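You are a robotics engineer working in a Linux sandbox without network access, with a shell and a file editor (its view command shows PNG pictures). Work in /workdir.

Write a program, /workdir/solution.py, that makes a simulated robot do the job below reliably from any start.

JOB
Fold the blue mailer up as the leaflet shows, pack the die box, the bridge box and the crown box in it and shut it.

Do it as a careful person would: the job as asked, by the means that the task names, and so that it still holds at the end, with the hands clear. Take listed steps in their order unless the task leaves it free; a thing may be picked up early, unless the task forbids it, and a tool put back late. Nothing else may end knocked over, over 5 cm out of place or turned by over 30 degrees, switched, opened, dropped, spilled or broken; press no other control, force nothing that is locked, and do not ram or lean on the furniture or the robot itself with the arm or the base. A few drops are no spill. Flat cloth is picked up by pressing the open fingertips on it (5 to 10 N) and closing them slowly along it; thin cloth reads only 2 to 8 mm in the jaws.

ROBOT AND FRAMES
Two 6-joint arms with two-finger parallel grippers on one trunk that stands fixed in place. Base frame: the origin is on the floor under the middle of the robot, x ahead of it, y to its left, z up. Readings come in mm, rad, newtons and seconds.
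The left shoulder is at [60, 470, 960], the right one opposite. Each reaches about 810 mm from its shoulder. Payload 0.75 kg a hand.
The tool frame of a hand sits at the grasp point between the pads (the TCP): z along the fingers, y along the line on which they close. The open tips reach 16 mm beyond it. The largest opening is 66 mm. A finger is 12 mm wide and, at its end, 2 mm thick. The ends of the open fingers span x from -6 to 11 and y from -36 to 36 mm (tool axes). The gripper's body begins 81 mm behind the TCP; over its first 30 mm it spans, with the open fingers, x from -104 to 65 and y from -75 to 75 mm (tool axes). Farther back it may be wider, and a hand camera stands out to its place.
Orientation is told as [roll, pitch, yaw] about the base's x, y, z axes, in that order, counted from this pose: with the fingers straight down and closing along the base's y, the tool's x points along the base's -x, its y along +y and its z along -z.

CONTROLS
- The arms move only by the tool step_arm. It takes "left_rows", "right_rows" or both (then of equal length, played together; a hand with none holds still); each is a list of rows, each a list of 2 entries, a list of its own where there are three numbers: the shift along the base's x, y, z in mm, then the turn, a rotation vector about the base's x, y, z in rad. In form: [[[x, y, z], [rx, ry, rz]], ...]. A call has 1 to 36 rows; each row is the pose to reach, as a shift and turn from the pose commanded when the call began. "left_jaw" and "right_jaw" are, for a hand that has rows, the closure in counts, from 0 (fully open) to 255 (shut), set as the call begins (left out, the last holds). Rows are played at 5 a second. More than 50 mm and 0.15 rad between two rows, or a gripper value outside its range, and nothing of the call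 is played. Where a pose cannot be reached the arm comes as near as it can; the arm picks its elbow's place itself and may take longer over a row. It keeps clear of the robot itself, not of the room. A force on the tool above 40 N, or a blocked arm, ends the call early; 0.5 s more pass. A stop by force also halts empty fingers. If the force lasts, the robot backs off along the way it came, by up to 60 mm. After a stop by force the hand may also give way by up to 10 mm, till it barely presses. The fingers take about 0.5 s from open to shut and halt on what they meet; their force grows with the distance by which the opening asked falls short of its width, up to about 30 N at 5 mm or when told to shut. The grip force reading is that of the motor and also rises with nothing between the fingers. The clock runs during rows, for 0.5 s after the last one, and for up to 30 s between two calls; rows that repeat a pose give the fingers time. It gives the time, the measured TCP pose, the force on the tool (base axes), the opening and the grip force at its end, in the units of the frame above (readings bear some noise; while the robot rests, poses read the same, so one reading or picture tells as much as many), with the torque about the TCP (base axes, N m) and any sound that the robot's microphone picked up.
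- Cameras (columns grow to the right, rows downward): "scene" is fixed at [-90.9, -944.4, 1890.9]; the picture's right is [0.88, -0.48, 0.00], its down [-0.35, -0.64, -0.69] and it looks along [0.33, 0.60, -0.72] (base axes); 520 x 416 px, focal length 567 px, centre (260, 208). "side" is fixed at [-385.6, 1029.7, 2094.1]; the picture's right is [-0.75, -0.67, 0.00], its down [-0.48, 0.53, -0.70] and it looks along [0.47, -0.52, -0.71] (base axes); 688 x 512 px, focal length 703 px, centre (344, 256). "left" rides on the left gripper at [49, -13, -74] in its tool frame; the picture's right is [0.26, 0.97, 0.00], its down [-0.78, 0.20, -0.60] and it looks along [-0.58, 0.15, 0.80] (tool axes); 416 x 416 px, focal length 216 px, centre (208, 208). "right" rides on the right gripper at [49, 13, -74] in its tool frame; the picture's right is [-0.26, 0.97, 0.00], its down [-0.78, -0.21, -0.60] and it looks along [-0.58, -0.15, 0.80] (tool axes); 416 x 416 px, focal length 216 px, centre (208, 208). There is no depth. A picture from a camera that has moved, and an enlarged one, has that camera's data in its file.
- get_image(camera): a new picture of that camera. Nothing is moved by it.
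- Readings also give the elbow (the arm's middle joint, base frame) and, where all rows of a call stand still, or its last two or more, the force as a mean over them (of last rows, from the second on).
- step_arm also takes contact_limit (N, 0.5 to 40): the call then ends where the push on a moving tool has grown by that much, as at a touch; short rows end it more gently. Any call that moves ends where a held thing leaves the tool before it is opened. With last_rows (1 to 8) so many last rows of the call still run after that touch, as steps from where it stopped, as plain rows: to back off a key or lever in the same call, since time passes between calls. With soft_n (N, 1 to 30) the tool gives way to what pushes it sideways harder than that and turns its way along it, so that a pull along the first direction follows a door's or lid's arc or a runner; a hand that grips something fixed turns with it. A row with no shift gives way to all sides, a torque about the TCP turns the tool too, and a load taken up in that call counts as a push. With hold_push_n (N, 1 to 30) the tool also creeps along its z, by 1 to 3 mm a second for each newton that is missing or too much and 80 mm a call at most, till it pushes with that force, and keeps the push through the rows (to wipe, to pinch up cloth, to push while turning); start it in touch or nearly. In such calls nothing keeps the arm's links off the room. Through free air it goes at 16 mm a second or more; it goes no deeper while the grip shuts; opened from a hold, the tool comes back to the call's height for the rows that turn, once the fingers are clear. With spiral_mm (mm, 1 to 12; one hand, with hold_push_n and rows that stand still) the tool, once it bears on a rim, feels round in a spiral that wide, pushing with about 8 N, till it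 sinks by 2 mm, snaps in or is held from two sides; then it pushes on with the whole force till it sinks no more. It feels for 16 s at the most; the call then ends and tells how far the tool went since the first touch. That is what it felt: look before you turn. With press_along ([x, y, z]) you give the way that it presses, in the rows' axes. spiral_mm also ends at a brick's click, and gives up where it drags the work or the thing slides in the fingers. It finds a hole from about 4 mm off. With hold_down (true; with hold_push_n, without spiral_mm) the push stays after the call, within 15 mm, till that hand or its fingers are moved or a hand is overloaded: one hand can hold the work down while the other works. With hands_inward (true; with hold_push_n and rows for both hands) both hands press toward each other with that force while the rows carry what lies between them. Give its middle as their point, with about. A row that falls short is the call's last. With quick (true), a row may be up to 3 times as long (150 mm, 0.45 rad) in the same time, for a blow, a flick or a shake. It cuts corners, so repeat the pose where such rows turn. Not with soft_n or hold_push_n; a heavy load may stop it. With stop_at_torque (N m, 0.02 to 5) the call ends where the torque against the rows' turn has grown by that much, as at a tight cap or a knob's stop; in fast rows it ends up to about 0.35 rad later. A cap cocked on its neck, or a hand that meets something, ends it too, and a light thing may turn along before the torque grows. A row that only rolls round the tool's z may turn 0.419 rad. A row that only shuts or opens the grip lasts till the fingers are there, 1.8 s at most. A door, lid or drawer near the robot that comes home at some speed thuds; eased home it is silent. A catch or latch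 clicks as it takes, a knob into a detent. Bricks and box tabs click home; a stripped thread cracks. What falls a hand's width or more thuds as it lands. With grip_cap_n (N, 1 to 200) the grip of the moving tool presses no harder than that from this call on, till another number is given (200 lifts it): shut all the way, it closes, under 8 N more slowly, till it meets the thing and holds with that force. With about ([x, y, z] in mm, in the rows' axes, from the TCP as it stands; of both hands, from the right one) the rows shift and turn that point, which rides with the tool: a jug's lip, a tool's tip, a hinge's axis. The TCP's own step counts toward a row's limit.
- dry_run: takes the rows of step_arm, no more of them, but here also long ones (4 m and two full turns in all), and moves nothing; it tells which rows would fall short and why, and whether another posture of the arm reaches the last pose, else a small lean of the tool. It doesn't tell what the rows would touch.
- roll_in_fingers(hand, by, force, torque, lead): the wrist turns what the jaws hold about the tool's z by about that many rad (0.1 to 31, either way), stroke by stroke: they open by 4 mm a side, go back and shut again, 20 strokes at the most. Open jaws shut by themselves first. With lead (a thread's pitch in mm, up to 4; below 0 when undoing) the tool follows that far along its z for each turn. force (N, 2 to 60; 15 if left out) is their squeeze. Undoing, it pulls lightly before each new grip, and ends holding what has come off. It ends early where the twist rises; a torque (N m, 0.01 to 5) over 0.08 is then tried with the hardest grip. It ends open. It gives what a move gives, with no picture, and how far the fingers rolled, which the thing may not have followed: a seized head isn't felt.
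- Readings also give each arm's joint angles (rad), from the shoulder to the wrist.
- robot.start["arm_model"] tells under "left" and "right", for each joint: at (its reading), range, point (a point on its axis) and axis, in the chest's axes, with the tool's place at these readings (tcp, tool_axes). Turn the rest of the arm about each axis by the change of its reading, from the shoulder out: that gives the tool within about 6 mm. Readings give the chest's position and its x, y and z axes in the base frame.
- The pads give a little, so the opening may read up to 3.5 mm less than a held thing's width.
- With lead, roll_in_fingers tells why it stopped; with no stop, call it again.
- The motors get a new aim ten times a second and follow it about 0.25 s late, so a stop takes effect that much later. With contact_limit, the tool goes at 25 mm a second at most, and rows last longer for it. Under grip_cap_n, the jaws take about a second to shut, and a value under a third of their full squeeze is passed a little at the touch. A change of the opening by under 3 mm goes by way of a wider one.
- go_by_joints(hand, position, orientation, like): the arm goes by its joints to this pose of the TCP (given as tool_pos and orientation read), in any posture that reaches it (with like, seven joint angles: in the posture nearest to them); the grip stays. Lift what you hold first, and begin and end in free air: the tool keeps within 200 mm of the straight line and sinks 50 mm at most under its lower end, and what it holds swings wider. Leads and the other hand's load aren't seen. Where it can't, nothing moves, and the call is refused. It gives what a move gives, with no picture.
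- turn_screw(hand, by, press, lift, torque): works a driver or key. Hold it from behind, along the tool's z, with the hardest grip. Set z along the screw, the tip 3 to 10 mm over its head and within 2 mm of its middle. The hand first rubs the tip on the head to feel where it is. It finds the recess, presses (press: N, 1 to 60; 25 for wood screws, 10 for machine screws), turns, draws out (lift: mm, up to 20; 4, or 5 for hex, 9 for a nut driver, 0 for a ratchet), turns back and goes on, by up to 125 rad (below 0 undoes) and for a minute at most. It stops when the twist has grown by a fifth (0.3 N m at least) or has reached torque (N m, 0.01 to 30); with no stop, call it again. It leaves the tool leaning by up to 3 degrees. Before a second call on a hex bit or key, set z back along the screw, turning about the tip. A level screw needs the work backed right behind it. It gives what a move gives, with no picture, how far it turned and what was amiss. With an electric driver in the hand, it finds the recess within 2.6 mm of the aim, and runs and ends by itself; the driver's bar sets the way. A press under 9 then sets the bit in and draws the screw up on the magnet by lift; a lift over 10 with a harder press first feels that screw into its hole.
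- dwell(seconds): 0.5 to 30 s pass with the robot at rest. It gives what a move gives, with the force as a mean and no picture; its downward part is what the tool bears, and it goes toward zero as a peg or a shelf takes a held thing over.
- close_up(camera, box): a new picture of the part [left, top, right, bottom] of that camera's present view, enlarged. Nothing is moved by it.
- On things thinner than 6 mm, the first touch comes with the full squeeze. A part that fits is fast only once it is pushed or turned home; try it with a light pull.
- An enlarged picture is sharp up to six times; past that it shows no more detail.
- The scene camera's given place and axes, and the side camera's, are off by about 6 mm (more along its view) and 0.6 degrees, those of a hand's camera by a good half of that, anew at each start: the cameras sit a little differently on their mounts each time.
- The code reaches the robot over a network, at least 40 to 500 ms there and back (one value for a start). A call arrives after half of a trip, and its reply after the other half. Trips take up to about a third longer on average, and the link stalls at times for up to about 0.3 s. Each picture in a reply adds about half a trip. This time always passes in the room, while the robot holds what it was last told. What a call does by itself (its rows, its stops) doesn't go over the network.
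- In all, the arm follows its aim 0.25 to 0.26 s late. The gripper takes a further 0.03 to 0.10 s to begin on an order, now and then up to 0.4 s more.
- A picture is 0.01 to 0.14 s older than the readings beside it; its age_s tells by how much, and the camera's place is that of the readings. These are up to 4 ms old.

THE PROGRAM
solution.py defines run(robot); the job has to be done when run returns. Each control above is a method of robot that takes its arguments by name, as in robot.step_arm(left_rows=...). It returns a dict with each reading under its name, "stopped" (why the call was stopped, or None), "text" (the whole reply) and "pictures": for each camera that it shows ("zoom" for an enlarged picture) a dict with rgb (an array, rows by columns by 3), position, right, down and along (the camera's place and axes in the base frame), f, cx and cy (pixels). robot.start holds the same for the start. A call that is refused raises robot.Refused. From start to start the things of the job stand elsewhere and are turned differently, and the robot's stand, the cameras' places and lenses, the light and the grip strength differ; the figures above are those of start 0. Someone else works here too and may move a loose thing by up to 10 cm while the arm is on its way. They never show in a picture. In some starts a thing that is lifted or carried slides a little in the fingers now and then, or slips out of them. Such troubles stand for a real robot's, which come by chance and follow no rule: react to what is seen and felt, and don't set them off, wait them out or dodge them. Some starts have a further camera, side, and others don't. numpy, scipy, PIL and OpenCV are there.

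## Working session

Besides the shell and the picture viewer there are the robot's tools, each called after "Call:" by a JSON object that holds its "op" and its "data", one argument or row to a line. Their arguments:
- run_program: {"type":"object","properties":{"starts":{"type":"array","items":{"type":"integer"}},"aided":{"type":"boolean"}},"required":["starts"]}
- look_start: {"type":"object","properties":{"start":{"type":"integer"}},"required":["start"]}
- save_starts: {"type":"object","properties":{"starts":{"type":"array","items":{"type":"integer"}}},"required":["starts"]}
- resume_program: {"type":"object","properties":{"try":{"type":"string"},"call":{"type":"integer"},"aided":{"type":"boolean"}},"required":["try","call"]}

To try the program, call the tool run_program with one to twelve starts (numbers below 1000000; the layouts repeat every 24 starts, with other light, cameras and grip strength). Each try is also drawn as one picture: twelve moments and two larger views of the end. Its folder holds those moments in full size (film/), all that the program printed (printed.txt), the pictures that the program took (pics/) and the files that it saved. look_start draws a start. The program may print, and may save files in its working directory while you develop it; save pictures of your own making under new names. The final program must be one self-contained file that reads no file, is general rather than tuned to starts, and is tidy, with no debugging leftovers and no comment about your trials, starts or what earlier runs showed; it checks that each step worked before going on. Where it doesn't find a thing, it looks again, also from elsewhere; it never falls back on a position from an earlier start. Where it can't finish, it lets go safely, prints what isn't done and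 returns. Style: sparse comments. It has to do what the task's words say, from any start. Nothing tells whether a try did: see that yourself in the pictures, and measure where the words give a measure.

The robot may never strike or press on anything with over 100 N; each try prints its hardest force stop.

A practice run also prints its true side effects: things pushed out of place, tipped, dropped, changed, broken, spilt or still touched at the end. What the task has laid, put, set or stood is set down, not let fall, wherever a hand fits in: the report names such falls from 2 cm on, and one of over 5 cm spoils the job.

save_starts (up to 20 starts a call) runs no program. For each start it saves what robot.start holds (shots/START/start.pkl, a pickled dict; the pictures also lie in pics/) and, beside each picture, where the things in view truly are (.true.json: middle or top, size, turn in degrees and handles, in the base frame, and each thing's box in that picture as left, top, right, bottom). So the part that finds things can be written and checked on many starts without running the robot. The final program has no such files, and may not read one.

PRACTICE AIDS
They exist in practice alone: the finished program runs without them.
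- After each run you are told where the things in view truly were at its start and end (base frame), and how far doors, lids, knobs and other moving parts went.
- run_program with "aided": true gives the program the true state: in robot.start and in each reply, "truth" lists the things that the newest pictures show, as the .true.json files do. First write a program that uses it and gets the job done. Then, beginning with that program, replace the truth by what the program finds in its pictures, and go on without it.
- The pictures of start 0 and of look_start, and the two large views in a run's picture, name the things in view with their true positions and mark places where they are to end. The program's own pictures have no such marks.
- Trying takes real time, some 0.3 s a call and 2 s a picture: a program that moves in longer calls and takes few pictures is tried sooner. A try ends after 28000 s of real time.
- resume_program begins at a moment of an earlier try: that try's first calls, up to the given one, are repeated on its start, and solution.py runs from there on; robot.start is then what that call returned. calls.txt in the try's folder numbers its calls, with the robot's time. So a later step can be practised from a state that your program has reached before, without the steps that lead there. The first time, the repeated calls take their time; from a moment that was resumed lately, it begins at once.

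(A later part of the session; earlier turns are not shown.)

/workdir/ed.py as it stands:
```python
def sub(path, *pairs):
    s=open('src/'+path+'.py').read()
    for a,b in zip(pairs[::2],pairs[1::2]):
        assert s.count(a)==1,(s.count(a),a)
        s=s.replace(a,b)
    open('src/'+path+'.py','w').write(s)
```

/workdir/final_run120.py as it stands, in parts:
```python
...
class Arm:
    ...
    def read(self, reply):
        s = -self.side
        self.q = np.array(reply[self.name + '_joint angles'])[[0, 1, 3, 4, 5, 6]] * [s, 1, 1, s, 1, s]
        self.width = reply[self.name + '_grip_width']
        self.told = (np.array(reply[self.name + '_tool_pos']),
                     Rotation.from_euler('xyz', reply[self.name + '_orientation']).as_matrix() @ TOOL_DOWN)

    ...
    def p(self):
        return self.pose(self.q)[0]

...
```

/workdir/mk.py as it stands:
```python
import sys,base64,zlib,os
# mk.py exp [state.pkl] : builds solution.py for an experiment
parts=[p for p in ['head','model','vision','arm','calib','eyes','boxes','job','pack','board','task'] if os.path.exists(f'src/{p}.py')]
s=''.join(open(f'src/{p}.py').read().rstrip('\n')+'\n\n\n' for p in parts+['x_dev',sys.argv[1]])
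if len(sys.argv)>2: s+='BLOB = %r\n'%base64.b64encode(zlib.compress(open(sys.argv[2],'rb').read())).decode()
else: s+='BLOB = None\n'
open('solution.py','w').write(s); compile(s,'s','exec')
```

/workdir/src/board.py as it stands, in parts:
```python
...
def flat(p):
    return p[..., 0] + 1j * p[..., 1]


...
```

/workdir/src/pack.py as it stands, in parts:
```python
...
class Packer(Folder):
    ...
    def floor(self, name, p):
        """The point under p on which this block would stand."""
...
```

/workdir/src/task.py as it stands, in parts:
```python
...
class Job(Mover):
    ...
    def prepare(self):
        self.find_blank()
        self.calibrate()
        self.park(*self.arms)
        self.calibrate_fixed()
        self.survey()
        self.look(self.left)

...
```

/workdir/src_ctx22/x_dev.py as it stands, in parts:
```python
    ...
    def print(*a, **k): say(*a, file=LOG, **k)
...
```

```bash
cd /workdir; python - <<'EOF'
from ed import sub
sub('board', """        middle = self.floor('board', places.mean(0))
        inner, one, other = sorted(flat(places - middle), key=abs)
""", """        middle = self.floor('board', np.average(places, 0, (10, 9, 9)))  # a little toward the die box, the longest
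        inner, one, other = sorted(flat(places - places.mean(0)), key=abs)
""")
EOF
sed -n 60,100p mock.py; python mk.py e49 && timeout 500 python mockall.py 0 3 | tail -12
```

```text
                if n+'_rows' in k: d,r=k[n+'_rows'][i]; s.cmd[n]=(base[n][0]+d,turn(r)@base[n][1])
            s.check(); s.t+=.2
        s.forced={a.name:a.force.any() for a in s.b.arms}; s.t+=.8; return s.reply()
    def go_by_joints(s,hand,position,orientation,like):
        s.cmd[hand]=(np.array(position),Rotation.from_euler('xyz',orientation).as_matrix()@TD); s.raw={hand:1}; s.t+=3; return s.reply()
    def get_image(s,camera): return {}
    def dwell(s,seconds): s.raw={}; s.t+=seconds; return s.reply()
robot=Mock()
restore=G['Dev'].restore
def r2(self,rb,blob):
    restore(self,rb,blob); robot.b=self; robot.w={a.name:a.width for a in self.arms}; return self
G['Dev'].restore=r2
def peek(self,tag,*a,expect=None,**k):
    for n,v in (expect or {}).items(): self.mailer[n]=v
    print('  peek',tag,'t',round(robot.t))
G['Dev'].probing=False; G['Dev'].peek=peek; G['Dev'].store=lambda *a:None; G['Dev'].snap=lambda *a,**k:None
def look(self,arm,moved=None,*a,**k):
    self.mailer=self.mailer.folded(moved or {}); self.guesses=[]
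    if arm: self.ease_off(self.other(arm)); self.overlook(arm)
    print('  look t',round(robot.t)); return self.mailer
G['Dev'].look=look
def notice(self,name,views,near,radius):
    if name not in self.blocks: self.blocks[name]=G['Block'](name,self.mailer.at(*G['SEATS'][name],1.5),self.mailer.yaw+np.pi/2)
    return self.blocks[name]
G['Dev'].notice=notice; G['Dev'].follow_board=lambda *a:None; G['Dev'].hand_view=G['Dev'].fixed_view=lambda *a:None
pick=G['Packer'].pick
def pk(self,arm,name):
    robot.size=self.blocks[name].size[0]
    try: return pick(self,arm,name)
    finally: robot.size=0
G['Packer'].pick=pk
G['run'](robot)
0 ok 966 {'push the board aside': 2, 'press the left side home': 3, 'press the right side home': 3, 'push the board back': 1} {'fold the right back ear': ['hands 20 apart']}
3 ok 1042 {'push the board aside': 3, 'press the left side home': 3, 'press the right side home': 3, 'push the board back': 3} {'fold the right back ear': ['hands 20 apart'], 'pack the crown box': ["right body near ('wing',"]}
```

```bash
cd /workdir; cat src/e49.py; cat > src/e55.py <<'EOF'
class X(Dev):
    pass
def run(robot):
    job = X(robot)
    job.prepare()
    for b in job.blocks.values(): print('FINAL', b.name, b.p.round(1), np.degrees(b.yaw).round(1) % 180)
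EOF
```

```text
class X(Dev, Job): pass
def run(robot):
    import traceback, time
    b = X(robot) if BLOB is None else X.__new__(X).restore(robot, BLOB)
    try:
        if BLOB is None: b.prepare()
        b.work(); say('DONE', b.calls, round(time.process_time()), {k: n for k, n in b.tries.items() if n > 1})
    except Exception as e:
        print(traceback.format_exc()); say('FAILED', b.calls, repr(e), {k: n for k, n in b.tries.items() if n > 1})
    b.finish()
```

```bash
cd /workdir; cat > src/e55.py <<'EOF'
class X(Dev, Job): pass
def run(robot):
    job = X(robot)
    job.prepare()
    for b in job.blocks.values(): print('FINAL', b.name, b.p.round(1), np.degrees(b.yaw).round(1) % 180)
EOF
python final.py final_try.py && python -c "
import ast;ast.parse(open('/workdir/final_try.py').read())" && diff final_run120.py final_try.py; python final.py
```

```text
undefined self.* {'STIFFNESS', 'UPPER', 'BEND', 'HAND', 'FLANGE', 'FORE', 'LOW', 'HIGH'}
2439 lines, longest 134
943c943
<     'board': ((85, 240, 5), (85, 240), lambda r, g, b: (b - 2 * r) / 0.15),
---
>     'board': ((85, 240, 5), (85, 240), lambda r, g, b: (b - r - 0.6 * np.abs(g - np.percentile(g, 80) + 0.45)) / 0.1),
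1006c1006
<     return block if score > (0.55 if name == 'board' else 0.72) else None
---
>     return block if score > (0.6 if name == 'board' else 0.72) else None
1935c1935,1939
<         box, grasp, seat = self.pick(arm, name)
---
>         try:
>             box, grasp, seat = self.pick(arm, name)
>         except NoWay:
>             self.find(name, self.blocks[name].p)
>             raise
2110a2115,2124
>     def find_board(self):
>         """The boxes hide the board's ends, so while they stand in an even row, that row tells where it lies."""
>         places = np.array([self.blocks[name].p for name in BOXES])
>         middle = self.floor('board', np.average(places, 0, (10, 9, 9)))  # a little toward the die box, the longest
>         inner, one, other = sorted(flat(places - places.mean(0)), key=abs)
>         if abs(inner) < 10 and abs(one - other) < 200:
>             self.blocks['board'] = Block('board', middle, np.angle(one - other) + np.pi / 2)
>         else:
>             self.find('board', middle, 50)
> 
2112c2126
<         """Finds the board by the boxes on it, if it can: over the table's edge its outline is lost against the floor."""
---
>         """Finds the board by the boxes on it, or else by its outline."""
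2173,2174c2187,2189
<             for name in set(BOXES) - set(self.blocks):
<                 self.notice(name, views, centre, 330)
---
>             for name in BOXES:
>                 if box := self.notice(name, seen, centre, 330):
>                     self.notice(name, views, box.p, 20)
2179,2180c2194
<         middle = np.mean([block.p for block in self.blocks.values()], 0)
<         self.notice('board', seen, middle, 40) or self.find('board', middle, 60)
---
>         self.find_board()
undefined self.* {'STIFFNESS', 'UPPER', 'FORE', 'FLANGE', 'HIGH', 'BEND', 'HAND', 'LOW'}
2439 lines, longest 134
```

```bash
cd /workdir; python mk.py e55
```

```text
(no output)
```

Call:
{"op": "run_program", "data": {
  "starts": [1200,1,6,8,21,1215],
  "aided": true
}}

```text
start 1200: the program ran to its end; ended at 45 s after 32 calls; force stops 0; side effects: none; picture: runs/121_start1200/film.png
truly, at the start (base frame, mm): blue mailer middle [394.0, 268.0, 741.0], turned -79.0 degrees; die box middle [529.0, -16.0, 755.0], turned -60.0 degrees; blue mailer inside top [398.0, 269.0, 743.0], turned -79.0 degrees; bridge box middle [452.0, -51.0, 754.0], turned -66.0 degrees; crown box middle [379.0, -84.0, 754.0], turned -72.0 degrees; blue mailer front wall middle [307.0, 252.0, 741.0], turned to 0.0 degrees (shut 90.0, open 0.0); blue mailer right front ear middle [329.0, 144.0, 741.0], turned to -0.0 degrees (shut 90.0, open 0.0); blue mailer right outer wall middle [417.0, 150.0, 741.0], turned to -0.0 degrees (shut 90.0, open 0.0); blue mailer left front ear middle [287.0, 360.0, 741.0], turned to -0.0 degrees (shut 90.0, open 0.0); blue mailer back wall middle [482.0, 285.0, 741.0], turned to -0.0 degrees (shut 90.0, open 0.0); blue mailer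 left outer wall middle [371.0, 387.0, 741.0], turned to -0.0 degrees (shut 90.0, open 0.0); blue mailer right wall top middle [424.0, 114.0, 741.0], turned to 0.0 degrees (shut 90.0, open 0.0); blue mailer right back ear middle [501.0, 177.0, 741.0], turned to 0.0 degrees (shut 90.0, open 0.0); blue mailer left wall top middle [364.0, 422.0, 741.0], turned to 0.0 degrees (shut 90.0, open 0.0); blue mailer right inner wall middle [431.0, 80.0, 741.0], turned to 0.0 degrees (shut 90.0, open 0.0); blue mailer left back ear middle [459.0, 393.0, 741.0], turned to 0.0 degrees (shut 90.0, open 0.0)
truly, at the end (base frame, mm): blue mailer middle [394.0, 268.0, 741.0], turned -79.0 degrees; die box middle [529.0, -16.0, 755.0], turned -60.0 degrees; blue mailer inside top [398.0, 269.0, 743.0], turned -79.0 degrees; bridge box middle [452.0, -51.0, 754.0], turned -66.0 degrees; crown box middle [379.0, -84.0, 754.0], turned -72.0 degrees; blue mailer left outer wall middle [371.0, 387.0, 741.0], turned to -0.0 degrees (shut 90.0, open 0.0); blue mailer left wall top middle [364.0, 422.0, 741.0], turned to 0.0 degrees (shut 90.0, open 0.0); blue mailer left front ear middle [287.0, 360.0, 741.0], turned to -0.0 degrees (shut 90.0, open 0.0); blue mailer left back ear middle [459.0, 393.0, 741.0], turned to 0.0 degrees (shut 90.0, open 0.0); blue mailer front wall middle [307.0, 252.0, 741.0], turned to 0.0 degrees (shut 90.0, open 0.0); blue mailer back wall middle [482.0, 285.0, 741.0], turned to -0.0 degrees (shut 90.0, open 0.0); blue mailer left inner wall middle [358.0, 457.0, 741.0], turned to 0.0 degrees (shut 90.0, open 0.0); dispatch board middle [456.0, -49.0, 742.0], turned -66.0 degrees; blue mailer right outer wall middle [417.0, 150.0, 741.0], turned to -0.0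 degrees (shut 90.0, open 0.0); blue mailer left lid wing middle [548.0, 401.0, 741.0], turned to 0.0 degrees (shut 90.0, open 0.0); blue mailer lid middle [567.0, 302.0, 741.0], turned to -0.0 degrees (shut 90.0, open 0.0)
truly, parts that move: blue mailer front wall turns from 90 (shut) to 0 (open) degrees: 0 at the start, 0 to 0 on the way, 0 at the end; blue mailer right front ear turns from 90 (shut) to 0 (open) degrees: -0 at the start, -0 to -0 on the way, -0 at the end; blue mailer right outer wall turns from 90 (shut) to 0 (open) degrees: -0 at the start, -0 to -0 on the way, -0 at the end; blue mailer left front ear turns from 90 (shut) to 0 (open) degrees: -0 at the start, -0 to -0 on the way, -0 at the end; blue mailer back wall turns from 90 (shut) to 0 (open) degrees: -0 at the start, -0 to -0 on the way, -0 at the end; blue mailer left outer wall turns from 90 (shut) to 0 (open) degrees: -0 at the start, -0 to -0 on the way, -0 at the end; blue mailer right wall top turns from 90 (shut) to 0 (open) degrees: 0 at the start, 0 to 0 on the way, 0 at the end; blue mailer right back ear turns from 90 (shut) to 0 (open) degrees: 0 at the start, 0 to 0 on the way, 0 at the end

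start 1: the program ran to its end; ended at 49 s after 32 calls; force stops 0; side effects: none; picture: runs/121_start1/film.png
truly, at the start (base frame, mm): blue mailer middle [328.0, 133.0, 741.0], turned -82.0 degrees; die box middle [509.0, -193.0, 755.0], turned 163.0 degrees; blue mailer inside top [332.0, 134.0, 743.0], turned -82.0 degrees; bridge box middle [542.0, -114.0, 754.0], turned 157.0 degrees; crown box middle [573.0, -40.0, 754.0], turned 151.0 degrees; blue mailer back wall middle [416.0, 146.0, 741.0], turned to -0.0 degrees (shut 90.0, open 0.0); blue mailer right inner wall middle [354.0, -57.0, 741.0], turned to 0.0 degrees (shut 90.0, open 0.0); blue mailer left back ear middle [400.0, 254.0, 741.0], turned to 0.0 degrees (shut 90.0, open 0.0); blue mailer right wall top middle [349.0, -22.0, 741.0], turned to 0.0 degrees (shut 90.0, open 0.0); blue mailer lid middle [503.0, 157.0, 741.0], turned to -0.0 degrees (shut 90.0, open 0.0); blue mailer left outer wall middle [312.0, 253.0, 741.0], turned to -0.0 degrees (shut 90.0, open 0.0); blue mailer right back ear middle [430.0, 36.0, 741.0], turned to 0.0 degrees (shut 90.0, open 0.0); blue mailer right outer wall middle [344.0, 14.0, 741.0], turned to -0.0 degrees (shut 90.0, open 0.0); blue mailer front wall middle [240.0, 121.0, 741.0], turned to -0.0 degrees (shut 90.0, open 0.0); blue mailer left lid wing middle [489.0, 257.0, 741.0], turned to 0.0 degrees (shut 90.0, open 0.0); blue mailer left wall top middle [307.0, 289.0, 741.0], turned to 0.0 degrees (shut 90.0, open 0.0)
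truly, at the end (base frame, mm): blue mailer middle [328.0, 133.0, 741.0], turned -82.0 degrees; die box middle [509.0, -193.0, 755.0], turned 163.0 degrees; blue mailer inside top [332.0, 134.0, 743.0], turned -82.0 degrees; bridge box middle [542.0, -114.0, 754.0], turned 157.0 degrees; crown box middle [573.0, -40.0, 754.0], turned 151.0 degrees; blue mailer left outer wall middle [312.0, 253.0, 741.0], turned to -0.0 degrees (shut 90.0, open 0.0); blue mailer left front ear middle [226.0, 231.0, 741.0], turned to -0.0 degrees (shut 90.0, open 0.0); blue mailer left wall top middle [307.0, 289.0, 741.0], turned to 0.0 degrees (shut 90.0, open 0.0); blue mailer front wall middle [240.0, 121.0, 741.0], turned to -0.0 degrees (shut 90.0, open 0.0); blue mailer left back ear middle [400.0, 254.0, 741.0], turned to 0.0 degrees (shut 90.0, open 0.0); blue mailer back wall middle [416.0, 146.0, 741.0], turned to -0.0 degrees (shut 90.0, open 0.0); blue mailer left inner wall middle [302.0, 324.0, 741.0], turned to 0.0 degrees (shut 90.0, open 0.0); blue mailer right outer wall middle [344.0, 14.0, 741.0], turned to -0.0 degrees (shut 90.0, open 0.0); dispatch board middle [540.0, -119.0, 742.0], turned 157.0 degrees; blue mailer right front ear middle [256.0, 13.0, 741.0], turned to -0.0 degrees (shut 90.0, open 0.0); blue mailer left lid wing middle [489.0, 257.0, 741.0], turned to 0.0 degrees (shut 90.0, open 0.0)
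truly, parts that move: blue mailer back wall turns from 90 (shut) to 0 (open) degrees: -0 at the start, -0 to -0 on the way, -0 at the end; blue mailer right inner wall turns from 90 (shut) to 0 (open) degrees: 0 at the start, 0 to 0 on the way, 0 at the end; blue mailer left back ear turns from 90 (shut) to 0 (open) degrees: 0 at the start, 0 to 0 on the way, 0 at the end; blue mailer right wall top turns from 90 (shut) to 0 (open) degrees: 0 at the start, 0 to 0 on the way, 0 at the end; blue mailer lid turns from 90 (shut) to 0 (open) degrees: -0 at the start, -0 to -0 on the way, -0 at the end; blue mailer left outer wall turns from 90 (shut) to 0 (open) degrees: -0 at the start, -0 to -0 on the way, -0 at the end; blue mailer right back ear turns from 90 (shut) to 0 (open) degrees: 0 at the start, 0 to 0 on the way, 0 at the end; blue mailer right outer wall turns from 90 (shut) to 0 (open) degrees: -0 at the start, -0 to -0 on the way, -0 at the end

start 6: the program ran to its end; ended at 53 s after 32 calls; force stops 0; side effects: none; picture: runs/121_start6/film.png
truly, at the start (base frame, mm): blue mailer middle [414.0, 211.0, 741.0], turned -67.0 degrees; die box middle [568.0, -33.0, 755.0], turned 41.0 degrees; blue mailer inside top [418.0, 213.0, 743.0], turned -67.0 degrees; bridge box middle [616.0, -103.0, 754.0], turned 34.0 degrees; crown box middle [661.0, -169.0, 754.0], turned 28.0 degrees; blue mailer front wall middle [332.0, 177.0, 741.0], turned to 0.0 degrees (shut 90.0, open 0.0); blue mailer left front ear middle [291.0, 279.0, 741.0], turned to -0.0 degrees (shut 90.0, open 0.0); blue mailer left outer wall middle [367.0, 323.0, 741.0], turned to -0.0 degrees (shut 90.0, open 0.0); blue mailer right front ear middle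 [376.0, 76.0, 741.0], turned to -0.0 degrees (shut 90.0, open 0.0); blue mailer back wall middle [496.0, 246.0, 741.0], turned to -0.0 degrees (shut 90.0, open 0.0); blue mailer left wall top middle [353.0, 356.0, 741.0], turned to 0.0 degrees (shut 90.0, open 0.0); blue mailer right outer wall middle [461.0, 100.0, 741.0], turned to -0.0 degrees (shut 90.0, open 0.0); blue mailer left back ear middle [452.0, 347.0, 741.0], turned to 0.0 degrees (shut 90.0, open 0.0); blue mailer left inner wall middle [340.0, 388.0, 741.0], turned to 0.0 degrees (shut 90.0, open 0.0); blue mailer right wall top middle [475.0, 67.0, 741.0], turned to 0.0 degrees (shut 90.0, open 0.0); blue mailer right back ear middle [538.0, 144.0, 741.0], turned to 0.0 degrees (shut 90.0, open 0.0)
truly, at the end (base frame, mm): blue mailer middle [414.0, 211.0, 741.0], turned -67.0 degrees; die box middle [568.0, -33.0, 755.0], turned 41.0 degrees; blue mailer inside top [418.0, 213.0, 743.0], turned -67.0 degrees; bridge box middle [616.0, -103.0, 754.0], turned 34.0 degrees; crown box middle [661.0, -169.0, 754.0], turned 28.0 degrees; blue mailer left outer wall middle [367.0, 323.0, 741.0], turned to -0.0 degrees (shut 90.0, open 0.0); blue mailer left wall top middle [353.0, 356.0, 741.0], turned to 0.0 degrees (shut 90.0, open 0.0); blue mailer left back ear middle [452.0, 347.0, 741.0], turned to 0.0 degrees (shut 90.0, open 0.0); blue mailer back wall middle [496.0, 246.0, 741.0], turned to -0.0 degrees (shut 90.0, open 0.0); blue mailer left front ear middle [291.0, 279.0, 741.0], turned to -0.0 degrees (shut 90.0, open 0.0); blue mailer front wall middle [332.0, 177.0, 741.0], turned to 0.0 degrees (shut 90.0, open 0.0); blue mailer left inner wall middle [340.0, 388.0, 741.0], turned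 to 0.0 degrees (shut 90.0, open 0.0); blue mailer left lid wing middle [538.0, 373.0, 741.0], turned to 0.0 degrees (shut 90.0, open 0.0); blue mailer right outer wall middle [461.0, 100.0, 741.0], turned to -0.0 degrees (shut 90.0, open 0.0); blue mailer lid middle [577.0, 280.0, 741.0], turned to -0.0 degrees (shut 90.0, open 0.0); blue mailer right back ear middle [538.0, 144.0, 741.0], turned to 0.0 degrees (shut 90.0, open 0.0)
truly, parts that move: blue mailer front wall turns from 90 (shut) to 0 (open) degrees: 0 at the start, 0 to 0 on the way, 0 at the end; blue mailer left front ear turns from 90 (shut) to 0 (open) degrees: -0 at the start, -0 to -0 on the way, -0 at the end; blue mailer left outer wall turns from 90 (shut) to 0 (open) degrees: -0 at the start, -0 to -0 on the way, -0 at the end; blue mailer right front ear turns from 90 (shut) to 0 (open) degrees: -0 at the start, -0 to -0 on the way, -0 at the end; blue mailer back wall turns from 90 (shut) to 0 (open) degrees: -0 at the start, -0 to -0 on the way, -0 at the end; blue mailer left wall top turns from 90 (shut) to 0 (open) degrees: 0 at the start, 0 to 0 on the way, 0 at the end; blue mailer right outer wall turns from 90 (shut) to 0 (open) degrees: -0 at the start, -0 to -0 on the way, -0 at the end; blue mailer left back ear turns from 90 (shut) to 0 (open) degrees: 0 at the start, 0 to 0 on the way, 0 at the end

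start 8: the program ran to its end; ended at 43 s after 32 calls; force stops 0; side effects: none; picture: runs/121_start8/film.png
truly, at the start (base frame, mm): blue mailer middle [359.0, 112.0, 741.0], turned -79.0 degrees; die box middle [586.0, -234.0, 755.0], turned -56.0 degrees; blue mailer inside top [362.0, 113.0, 743.0], turned -79.0 degrees; bridge box middle [511.0, -273.0, 754.0], turned -63.0 degrees; crown box middle [440.0, -310.0, 754.0], turned -69.0 degrees; blue mailer front wall middle [272.0, 95.0, 741.0], turned to 0.0 degrees (shut 90.0, open 0.0); blue mailer back wall middle [446.0, 129.0, 741.0], turned to -0.0 degrees (shut 90.0, open 0.0); blue mailer right outer wall middle [382.0, -7.0, 741.0], turned to -0.0 degrees (shut 90.0, open 0.0); blue mailer left outer wall middle [335.0, 231.0, 741.0], turned to -0.0 degrees (shut 90.0, open 0.0); blue mailer right front ear middle [294.0, -13.0, 741.0], turned to -0.0 degrees (shut 90.0, open 0.0); blue mailer left front ear middle [251.0, 203.0, 741.0], turned to -0.0 degrees (shut 90.0, open 0.0); blue mailer right back ear middle [466.0, 21.0, 741.0], turned to 0.0 degrees (shut 90.0, open 0.0); blue mailer right wall top middle [389.0, -42.0, 741.0], turned to 0.0 degrees (shut 90.0, open 0.0); blue mailer left back ear middle [423.0, 237.0, 741.0], turned to 0.0 degrees (shut 90.0, open 0.0); blue mailer left wall top middle [328.0, 266.0, 741.0], turned to 0.0 degrees (shut 90.0, open 0.0); blue mailer right inner wall middle [396.0, -76.0, 741.0], turned to 0.0 degrees (shut 90.0, open 0.0)
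truly, at the end (base frame, mm): blue mailer middle [359.0, 112.0, 741.0], turned -79.0 degrees; die box middle [586.0, -234.0, 755.0], turned -56.0 degrees; blue mailer inside top [362.0, 113.0, 743.0], turned -79.0 degrees; bridge box middle [511.0, -273.0, 754.0], turned -63.0 degrees; crown box middle [440.0, -310.0, 754.0], turned -69.0 degrees; blue mailer left outer wall middle [335.0, 231.0, 741.0], turned to -0.0 degrees (shut 90.0, open 0.0); blue mailer left wall top middle [328.0, 266.0, 741.0], turned to 0.0 degrees (shut 90.0, open 0.0); blue mailer left front ear middle [251.0, 203.0, 741.0], turned to -0.0 degrees (shut 90.0, open 0.0); blue mailer front wall middle [272.0, 95.0, 741.0], turned to 0.0 degrees (shut 90.0, open 0.0); blue mailer left back ear middle [423.0, 237.0, 741.0], turned to 0.0 degrees (shut 90.0, open 0.0); blue mailer back wall middle [446.0, 129.0, 741.0], turned to -0.0 degrees (shut 90.0, open 0.0); blue mailer left inner wall middle [321.0, 301.0, 741.0], turned to 0.0 degrees (shut 90.0, open 0.0); blue mailer right inner wall middle [396.0, -76.0, 741.0], turned to 0.0 degrees (shut 90.0, open 0.0); blue mailer right outer wall middle [382.0, -7.0, 741.0], turned to -0.0 degrees (shut 90.0, open 0.0); blue mailer left lid wing middle [512.0, 245.0, 741.0], turned to 0.0 degrees (shut 90.0, open 0.0); blue mailer right wall top middle [389.0, -42.0, 741.0], turned to 0.0 degrees (shut 90.0, open 0.0)
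truly, parts that move: blue mailer front wall turns from 90 (shut) to 0 (open) degrees: 0 at the start, 0 to 0 on the way, 0 at the end; blue mailer back wall turns from 90 (shut) to 0 (open) degrees: -0 at the start, -0 to -0 on the way, -0 at the end; blue mailer right outer wall turns from 90 (shut) to 0 (open) degrees: -0 at the start, -0 to -0 on the way, -0 at the end; blue mailer left outer wall turns from 90 (shut) to 0 (open) degrees: -0 at the start, -0 to -0 on the way, -0 at the end; blue mailer right front ear turns from 90 (shut) to 0 (open) degrees: -0 at the start, -0 to -0 on the way, -0 at the end; blue mailer left front ear turns from 90 (shut) to 0 (open) degrees: -0 at the start, -0 to -0 on the way, -0 at the end; blue mailer right back ear turns from 90 (shut) to 0 (open) degrees: 0 at the start, 0 to 0 on the way, 0 at the end; blue mailer right wall top turns from 90 (shut) to 0 (open) degrees: 0 at the start, 0 to 0 on the way, 0 at the end

start 21: the program ran to its end; ended at 53 s after 32 calls; force stops 0; side effects: none; picture: runs/121_start21/film.png
truly, at the start (base frame, mm): blue mailer middle [340.0, 311.0, 741.0], turned -115.0 degrees; die box middle [536.0, -99.0, 755.0], turned -171.0 degrees; blue mailer inside top [343.0, 309.0, 743.0], turned -115.0 degrees; bridge box middle [532.0, -14.0, 754.0], turned -178.0 degrees; crown box middle [528.0, 66.0, 754.0], turned 176.0 degrees; blue mailer front wall middle [260.0, 349.0, 741.0], turned to 0.0 degrees (shut 90.0, open 0.0); blue mailer back wall middle [420.0, 273.0, 741.0], turned to -0.0 degrees (shut 90.0, open 0.0); blue mailer left outer wall middle [391.0, 420.0, 741.0], turned to -0.0 degrees (shut 90.0, open 0.0); blue mailer left front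 ear middle [308.0, 448.0, 741.0], turned to -0.0 degrees (shut 90.0, open 0.0); blue mailer left back ear middle [466.0, 373.0, 741.0], turned to 0.0 degrees (shut 90.0, open 0.0); blue mailer right outer wall middle [288.0, 202.0, 741.0], turned to -0.0 degrees (shut 90.0, open 0.0); blue mailer left wall top middle [407.0, 453.0, 741.0], turned to 0.0 degrees (shut 90.0, open 0.0); blue mailer right front ear middle [213.0, 249.0, 741.0], turned to -0.0 degrees (shut 90.0, open 0.0); blue mailer right back ear middle [372.0, 174.0, 741.0], turned to 0.0 degrees (shut 90.0, open 0.0); blue mailer right wall top middle [272.0, 169.0, 741.0], turned to 0.0 degrees (shut 90.0, open 0.0); blue mailer left inner wall middle [422.0, 485.0, 741.0], turned to 0.0 degrees (shut 90.0, open 0.0)
truly, at the end (base frame, mm): blue mailer middle [340.0, 311.0, 741.0], turned -115.0 degrees; die box middle [536.0, -99.0, 755.0], turned -171.0 degrees; blue mailer inside top [343.0, 309.0, 743.0], turned -115.0 degrees; bridge box middle [532.0, -14.0, 754.0], turned -178.0 degrees; crown box middle [528.0, 66.0, 754.0], turned 176.0 degrees; blue mailer front wall middle [260.0, 349.0, 741.0], turned to 0.0 degrees (shut 90.0, open 0.0); blue mailer left outer wall middle [391.0, 420.0, 741.0], turned to -0.0 degrees (shut 90.0, open 0.0); blue mailer left front ear middle [308.0, 448.0, 741.0], turned to -0.0 degrees (shut 90.0, open 0.0); blue mailer left wall top middle [407.0, 453.0, 741.0], turned to 0.0 degrees (shut 90.0, open 0.0); blue mailer back wall middle [420.0, 273.0, 741.0], turned to -0.0 degrees (shut 90.0, open 0.0); blue mailer left back ear middle [466.0, 373.0, 741.0], turned to 0.0 degrees (shut 90.0, open 0.0); blue mailer left inner wall middle [422.0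, 485.0, 741.0], turned to 0.0 degrees (shut 90.0, open 0.0); blue mailer right front ear middle [213.0, 249.0, 741.0], turned to -0.0 degrees (shut 90.0, open 0.0); blue mailer right outer wall middle [288.0, 202.0, 741.0], turned to -0.0 degrees (shut 90.0, open 0.0); blue mailer right back ear middle [372.0, 174.0, 741.0], turned to 0.0 degrees (shut 90.0, open 0.0); dispatch board middle [532.0, -19.0, 742.0], turned -177.0 degrees
truly, parts that move: blue mailer front wall turns from 90 (shut) to 0 (open) degrees: 0 at the start, 0 to 0 on the way, 0 at the end; blue mailer back wall turns from 90 (shut) to 0 (open) degrees: -0 at the start, -0 to -0 on the way, -0 at the end; blue mailer left outer wall turns from 90 (shut) to 0 (open) degrees: -0 at the start, -0 to -0 on the way, -0 at the end; blue mailer left front ear turns from 90 (shut) to 0 (open) degrees: -0 at the start, -0 to -0 on the way, -0 at the end; blue mailer left back ear turns from 90 (shut) to 0 (open) degrees: 0 at the start, 0 to 0 on the way, 0 at the end; blue mailer right outer wall turns from 90 (shut) to 0 (open) degrees: -0 at the start, -0 to -0 on the way, -0 at the end; blue mailer left wall top turns from 90 (shut) to 0 (open) degrees: 0 at the start, 0 to 0 on the way, 0 at the end; blue mailer right front ear turns from 90 (shut) to 0 (open) degrees: -0 at the start, -0 to -0 on the way, -0 at the end

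start 1215: the program ran to its end; ended at 45 s after 32 calls; force stops 0; side effects: none; picture: runs/121_start1215/film.png
truly, at the start (base frame, mm): blue mailer middle [378.0, 191.0, 741.0], turned -88.0 degrees; die box middle [287.0, -122.0, 755.0], turned 85.0 degrees; blue mailer inside top [382.0, 191.0, 743.0], turned -88.0 degrees; bridge box middle [370.0, -139.0, 754.0], turned 79.0 degrees; crown box middle [448.0, -154.0, 754.0], turned 73.0 degrees; dispatch board middle [365.0, -138.0, 742.0], turned 79.0 degrees; blue mailer right inner wall middle [385.0, -1.0, 741.0], turned to 0.0 degrees (shut 90.0, open 0.0); blue mailer front wall middle [290.0, 188.0, 741.0], turned to 0.0 degrees (shut 90.0, open 0.0); blue mailer right wall top middle [383.0, 34.0, 741.0], turned to 0.0 degrees (shut 90.0, open 0.0); blue mailer right front ear middle [294.0, 78.0, 741.0], turned to -0.0 degrees (shut 90.0, open 0.0); blue mailer right outer wall middle [382.0, 70.0, 741.0], turned to -0.0 degrees (shut 90.0, open 0.0); blue mailer left front ear middle [287.0, 298.0, 741.0], turned to -0.0 degrees (shut 90.0, open 0.0); blue mailer left outer wall middle [374.0, 312.0, 741.0], turned to -0.0 degrees (shut 90.0, open 0.0); blue mailer back wall middle [467.0, 194.0, 741.0], turned to -0.0 degrees (shut 90.0, open 0.0); blue mailer right back ear middle [469.0, 84.0, 741.0], turned to 0.0 degrees (shut 90.0, open 0.0); blue mailer left wall top middle [373.0, 347.0, 741.0], turned to 0.0 degrees (shut 90.0, open 0.0)
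truly, at the end (base frame, mm): blue mailer middle [378.0, 191.0, 741.0], turned -88.0 degrees; die box middle [287.0, -122.0, 755.0], turned 85.0 degrees; blue mailer inside top [382.0, 191.0, 743.0], turned -88.0 degrees; bridge box middle [370.0, -139.0, 754.0], turned 79.0 degrees; crown box middle [448.0, -154.0, 754.0], turned 73.0 degrees; blue mailer left outer wall middle [374.0, 312.0, 741.0], turned to -0.0 degrees (shut 90.0, open 0.0); blue mailer left front ear middle [287.0, 298.0, 741.0], turned to -0.0 degrees (shut 90.0, open 0.0); blue mailer left wall top middle [373.0, 347.0, 741.0], turned to 0.0 degrees (shut 90.0, open 0.0); blue mailer front wall middle [290.0, 188.0, 741.0], turned to 0.0 degrees (shut 90.0, open 0.0); blue mailer left back ear middle [462.0, 303.0, 741.0], turned to 0.0 degrees (shut 90.0, open 0.0); blue mailer back wall middle [467.0, 194.0, 741.0], turned to -0.0 degrees (shut 90.0, open 0.0); blue mailer left inner wall middle [372.0, 383.0, 741.0], turned to 0.0 degrees (shut 90.0, open 0.0); dispatch board middle [365.0, -138.0, 742.0], turned 79.0 degrees; blue mailer right outer wall middle [382.0, 70.0, 741.0], turned to -0.0 degrees (shut 90.0, open 0.0); blue mailer right front ear middle [294.0, 78.0, 741.0], turned to -0.0 degrees (shut 90.0, open 0.0); blue mailer left lid wing middle [552.0, 297.0, 741.0], turned to 0.0 degrees (shut 90.0, open 0.0)
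truly, parts that move: blue mailer right inner wall turns from 90 (shut) to 0 (open) degrees: 0 at the start, 0 to 0 on the way, 0 at the end; blue mailer front wall turns from 90 (shut) to 0 (open) degrees: 0 at the start, 0 to 0 on the way, 0 at the end; blue mailer right wall top turns from 90 (shut) to 0 (open) degrees: 0 at the start, 0 to 0 on the way, 0 at the end; blue mailer right front ear turns from 90 (shut) to 0 (open) degrees: -0 at the start, -0 to -0 on the way, -0 at the end; blue mailer right outer wall turns from 90 (shut) to 0 (open) degrees: -0 at the start, -0 to -0 on the way, -0 at the end; blue mailer left front ear turns from 90 (shut) to 0 (open) degrees: -0 at the start, -0 to -0 on the way, -0 at the end; blue mailer left outer wall turns from 90 (shut) to 0 (open) degrees: -0 at the start, -0 to -0 on the way, -0 at the end; blue mailer back wall turns from 90 (shut) to 0 (open) degrees: -0 at the start, -0 to -0 on the way, -0 at the end
```

```bash
cd /workdir; for s in 1200 1 6 8 21 1215; do echo $s $(grep FINAL runs/121_start$s/printed.txt | sed 's/FINAL//' | tr '\n' ';'); done; python final.py; cp solution.py final_run122.py
```

```text
1200
1
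6
8
21
1215
undefined self.* {'BEND', 'UPPER', 'STIFFNESS', 'LOW', 'HAND', 'FLANGE', 'FORE', 'HIGH'}
2439 lines, longest 134
```

```bash
cd /workdir; ls runs/121_start1; for s in 1200 1 6 8 21 1215; do echo $s $(grep -h FINAL runs/121_start$s/*.txt | sed 's/.*FINAL//' | tr '\n' ';'); done; grep -n "def print\|def say" -A5 src/x_dev.py | head -20
```

```text
calls.txt
film
film.png
log.txt
pics
printed.txt
solution.py
state_32.pkl
v00.pkl
z00_look.png
1200 die box [532.2 -6.6 745. ] 122.0; bridge box [454.8 -41.9 745. ] 114.5; crown box [382.4 -76.3 745. ] 108.9; board [459.2 -40.4 740. ] 115.0;
1 die box [ 512.8 -195.6 745. ] 164.9; bridge box [ 546.5 -116.7 745. ] 156.7; crown box [577.4 -43.2 745. ] 150.6; board [ 544.4 -121.3 740. ] 157.0;
6 die box [567.8 -35.5 745. ] 39.5; bridge box [ 615.6 -106.1 745. ] 33.2; crown box [ 655.6 -171.6 745. ] 27.1; board [ 611.4 -101.9 740. ] 32.8;
8 die box [ 593.8 -225.6 745. ] 124.6; bridge box [ 520.1 -266.8 745. ] 118.5; crown box [ 450.9 -301.8 745. ] 111.7; board [ 524.2 -263.3 740. ] 118.1;
21 die box [535.8 -95.2 745. ] 9.5; bridge box [532.1 -10.8 745. ] 2.7; crown box [528.8 67.3 745. ] 176.4; board [532.4 -15.8 740. ] 2.5;
1215 die box [ 290.1 -119.9 745. ] 85.2; bridge box [ 374.4 -135. 745. ] 78.9; crown box [ 453.9 -150.5 745. ] 72.8; board [ 369.9 -134.6 740. ] 79.4;
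7:    def print(*a, **k): say(*a, file=LOG, **k)
8-class Dev:
9-    n = 0
10-    calls = 0
11-    def call(self, control, **a):
12-        r = super().call(control, **a)
```

Call:
{"op": "run_program", "data": {
  "starts": [2400,2401,2404,2405,2406,2407,2408,2409,2410,2417,2419,2421]
}}

```text
start 2400: the program ran to its end; ended at 1527 s after 790 calls; force stops 2, the hardest at 40 N; side effects: none; picture: runs/122_start2400/film.png
truly, at the start (base frame, mm): blue mailer middle [394.0, 269.0, 741.0], turned -79.0 degrees; die box middle [529.0, -16.0, 755.0], turned -60.0 degrees; blue mailer inside top [398.0, 269.0, 743.0], turned -79.0 degrees; bridge box middle [452.0, -51.0, 754.0], turned -66.0 degrees; crown box middle [379.0, -84.0, 754.0], turned -72.0 degrees; blue mailer left back ear middle [459.0, 393.0, 741.0], turned to 0.0 degrees (shut 90.0, open 0.0); blue mailer left outer wall middle [371.0, 387.0, 741.0], turned to -0.0 degrees (shut 90.0, open 0.0); blue mailer left wall top middle [364.0, 423.0, 741.0], turned to 0.0 degrees (shut 90.0, open 0.0); blue mailer left inner wall middle [357.0, 457.0, 741.0], turned to 0.0 degrees (shut 90.0, open 0.0); blue mailer left lid wing middle [548.0, 401.0, 741.0], turned to 0.0 degrees (shut 90.0, open 0.0); blue mailer back wall middle [482.0, 286.0, 741.0], turned to -0.0 degrees (shut 90.0, open 0.0); blue mailer left front ear middle [287.0, 360.0, 741.0], turned to -0.0 degrees (shut 90.0, open 0.0); blue mailer lid middle [567.0, 302.0, 741.0], turned to -0.0 degrees (shut 90.0, open 0.0); blue mailer front wall middle [307.0, 252.0, 741.0], turned to 0.0 degrees (shut 90.0, open 0.0); blue mailer tuck flap middle [649.0, 318.0, 741.0], turned to -0.0 degrees (shut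 90.0, open 0.0); dispatch board middle [456.0, -49.0, 742.0], turned -66.0 degrees
truly, at the end (base frame, mm): blue mailer middle [358.0, 118.0, 741.0], turned -85.0 degrees; die box middle [373.0, 154.0, 753.0], turned -86.0 degrees; blue mailer inside top [362.0, 119.0, 743.0], turned -85.0 degrees; bridge box middle [330.0, 86.0, 752.0], turned 96.0 degrees; crown box middle [382.0, 89.0, 752.0], turned -175.0 degrees; folded teal shirt middle [528.0, 743.0, 769.0], turned -89.0 degrees; folded teal shirt middle [535.0, 746.0, 749.0], turned -91.0 degrees; blue mailer left wall top middle [350.0, 203.0, 807.0], turned to 85.7 degrees (shut 90.0, open 0.0); blue mailer left outer wall middle [350.0, 207.0, 774.0], turned to 89.5 degrees (shut 90.0, open 0.0); blue mailer left back ear middle [385.0, 206.0, 775.0], turned to 89.4 degrees (shut 90.0, open 0.0); blue mailer left inner wall middle [350.0, 200.0, 775.0], turned to 93.7 degrees (shut 90.0, open 0.0); blue mailer left lid wing middle [360.0, 195.0, 780.0], turned to 91.3 degrees (shut 90.0, open 0.0); blue mailer left front ear middle [316.0, 200.0, 775.0], turned to 89.4 degrees (shut 90.0, open 0.0); blue mailer lid middle [366.0, 119.0, 804.0], turned to 98.2 degrees (shut 90.0, open 0.0); dispatch board middle [470.0, -39.0, 742.0], turned -56.0 degrees
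truly, parts that move: blue mailer left back ear turns from 90 (shut) to 0 (open) degrees: 0 at the start, 0 to 95.1 on the way, 89.4 at the end; blue mailer left outer wall turns from 90 (shut) to 0 (open) degrees: -0 at the start, -0.1 to 90.6 on the way, 89.5 at the end; blue mailer left wall top turns from 90 (shut) to 0 (open) degrees: 0 at the start, -0.7 to 89.6 on the way, 85.7 at the end; blue mailer left inner wall turns from 90 (shut) to 0 (open) degrees: 0 at the start, 0 to 104.2 on the way, 93.7 at the end; blue mailer left lid wing turns from 90 (shut) to 0 (open) degrees: 0 at the start, 0 to 172 on the way, 91.3 at the end; blue mailer back wall turns from 90 (shut) to 0 (open) degrees: -0 at the start, -1.4 to 88.7 on the way, 84.2 at the end; blue mailer left front ear turns from 90 (shut) to 0 (open) degrees: -0 at the start, -0.9 to 157.9 on the way, 89.4 at the end; blue mailer lid turns from 90 (shut) to 0 (open) degrees: -0 at the start, -6.1 to 98.2 on the way, 98.2 at the end
push the board aside
push the board aside
push the board aside
push the board aside
raise the left back ear
could not raise the left back ear: a move was cut short: stopped in row 10 (left hand): the held thing left the tool; the commanded pose is now the measured one
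raise the left back ear
fold the left back ear
bring the blank into place
raise the left inner wall
raise the left inner wall
raise the front wall
could not raise the front wall: a move was cut short: stopped in row 1 (left hand): the force on the tool passed its limit at 40 N (the readings are from after the stop); the commanded pose is now the measured one
raise the front wall
raise the front wall
could not raise the front wall: a move was cut short: stopped in row 3 (left hand): the force on the tool passed its limit at 40 N (the readings are from after the stop); the commanded pose is now the measured one
bring the blank into place
raise the front wall
fold the front wall
fold the left front ear
prop the front wall on its right ear
move the blank between the hands
fold the back wall
take the back wall into the right hand
fold the left outer wall
stand the back wall up
fold the left wall top
lock the left side
press the left side home
let go of the mailer
steady the mailer from the left
fold the right back ear
fold the right front ear
fold the right side
draw the mailer to the right hand
lock the right side
press the right side home
let go of the mailer
pack the die box
pack the bridge box
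pack the crown box
bring the mailer into place for the lid
steady the mailer from the left
fold the tuck flap
fold the right wing
let go of the mailer
steady the mailer from the right
fold the left wing
let go of the mailer
shut the lid
press the lid home
push the board back
the mailer is folded, packed and shut

start 2401: the program ran to its end; ended at 1049 s after 622 calls; force stops 0; side effects: none; picture: runs/122_start2401/film.png
truly, at the start (base frame, mm): blue mailer middle [328.0, 133.0, 741.0], turned -82.0 degrees; die box middle [509.0, -193.0, 755.0], turned 163.0 degrees; blue mailer inside top [332.0, 134.0, 743.0], turned -82.0 degrees; bridge box middle [542.0, -114.0, 754.0], turned 157.0 degrees; crown box middle [573.0, -40.0, 754.0], turned 151.0 degrees; blue mailer front wall middle [240.0, 121.0, 741.0], turned to -0.0 degrees (shut 90.0, open 0.0); blue mailer right inner wall middle [354.0, -57.0, 741.0], turned to 0.0 degrees (shut 90.0, open 0.0); blue mailer back wall middle [416.0, 146.0, 741.0], turned to -0.0 degrees (shut 90.0, open 0.0); blue mailer right outer wall middle [344.0, 14.0, 741.0], turned to -0.0 degrees (shut 90.0, open 0.0); blue mailer right front ear middle [256.0, 13.0, 741.0], turned to -0.0 degrees (shut 90.0, open 0.0); blue mailer right back ear middle [430.0, 36.0, 741.0], turned to 0.0 degrees (shut 90.0, open 0.0); blue mailer right wall top middle [349.0, -22.0, 741.0], turned to 0.0 degrees (shut 90.0, open 0.0); blue mailer left outer wall middle [312.0, 253.0, 741.0], turned to -0.0 degrees (shut 90.0, open 0.0); dispatch board middle [540.0, -119.0, 742.0], turned 157.0 degrees; blue mailer left front ear middle [226.0, 231.0, 741.0], turned to -0.0 degrees (shut 90.0, open 0.0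); blue mailer left back ear middle [400.0, 254.0, 741.0], turned to 0.0 degrees (shut 90.0, open 0.0)
truly, at the end (base frame, mm): blue mailer middle [352.0, 127.0, 741.0], turned -83.0 degrees; die box middle [365.0, 170.0, 753.0], turned -87.0 degrees; blue mailer inside top [356.0, 128.0, 743.0], turned -83.0 degrees; bridge box middle [325.0, 93.0, 752.0], turned 97.0 degrees; crown box middle [376.0, 102.0, 752.0], turned 96.0 degrees; folded teal shirt middle [479.0, 643.0, 769.0], turned -89.0 degrees; folded teal shirt middle [486.0, 646.0, 749.0], turned -91.0 degrees; blue mailer left wall top middle [341.0, 212.0, 807.0], turned to 87.3 degrees (shut 90.0, open 0.0); blue mailer left back ear middle [376.0, 216.0, 775.0], turned to 89.4 degrees (shut 90.0, open 0.0); blue mailer left outer wall middle [341.0, 215.0, 774.0], turned to 89.5 degrees (shut 90.0, open 0.0); blue mailer left inner wall middle [342.0, 208.0, 775.0], turned to 92.0 degrees (shut 90.0, open 0.0); blue mailer left lid wing middle [351.0, 205.0, 780.0], turned to 90.3 degrees (shut 90.0, open 0.0); blue mailer left front ear middle [307.0, 207.0, 775.0], turned to 89.4 degrees (shut 90.0, open 0.0); dispatch board middle [556.0, -132.0, 742.0], turned 149.0 degrees; blue mailer lid middle [360.0, 128.0, 804.0], turned to 98.4 degrees (shut 90.0, open 0.0)
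truly, parts that move: blue mailer front wall turns from 90 (shut) to 0 (open) degrees: -0 at the start, -0 to 89.1 on the way, 84 at the end; blue mailer right inner wall turns from 90 (shut) to 0 (open) degrees: 0 at the start, 0 to 109.1 on the way, 90.7 at the end; blue mailer back wall turns from 90 (shut) to 0 (open) degrees: -0 at the start, -0.2 to 88.7 on the way, 83.9 at the end; blue mailer right outer wall turns from 90 (shut) to 0 (open) degrees: -0 at the start, -1.6 to 91.5 on the way, 89.5 at the end; blue mailer right front ear turns from 90 (shut) to 0 (open) degrees: -0 at the start, -134.9 to 159.8 on the way, 89.4 at the end; blue mailer right back ear turns from 90 (shut) to 0 (open) degrees: 0 at the start, -0.2 to 167.1 on the way, 89.4 at the end; blue mailer right wall top turns from 90 (shut) to 0 (open) degrees: 0 at the start, -0.4 to 90.8 on the way, 88.6 at the end; blue mailer left outer wall turns from 90 (shut) to 0 (open) degrees: -0 at the start, -0.2 to 90.7 on the way, 89.5 at the end
push the board aside
raise the left back ear
fold the left back ear
bring the blank into place
raise the left inner wall
raise the left inner wall
raise the front wall
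fold the front wall
fold the left front ear
prop the front wall on its right ear
move the blank between the hands
fold the back wall
take the back wall into the right hand
fold the left outer wall
stand the back wall up
fold the left wall top
lock the left side
press the left side home
let go of the mailer
steady the mailer from the left
fold the right back ear
fold the right front ear
fold the right side
draw the mailer to the right hand
lock the right side
lock the right side
press the right side home
let go of the mailer
pack the die box
pack the bridge box
pack the crown box
bring the mailer into place for the lid
steady the mailer from the left
fold the tuck flap
fold the right wing
let go of the mailer
steady the mailer from the right
fold the left wing
let go of the mailer
shut the lid
press the lid home
the mailer is folded, packed and shut

start 2404: the program ran to its end; ended at 1001 s after 599 calls; force stops 0; side effects: none; picture: runs/122_start2404/film.png
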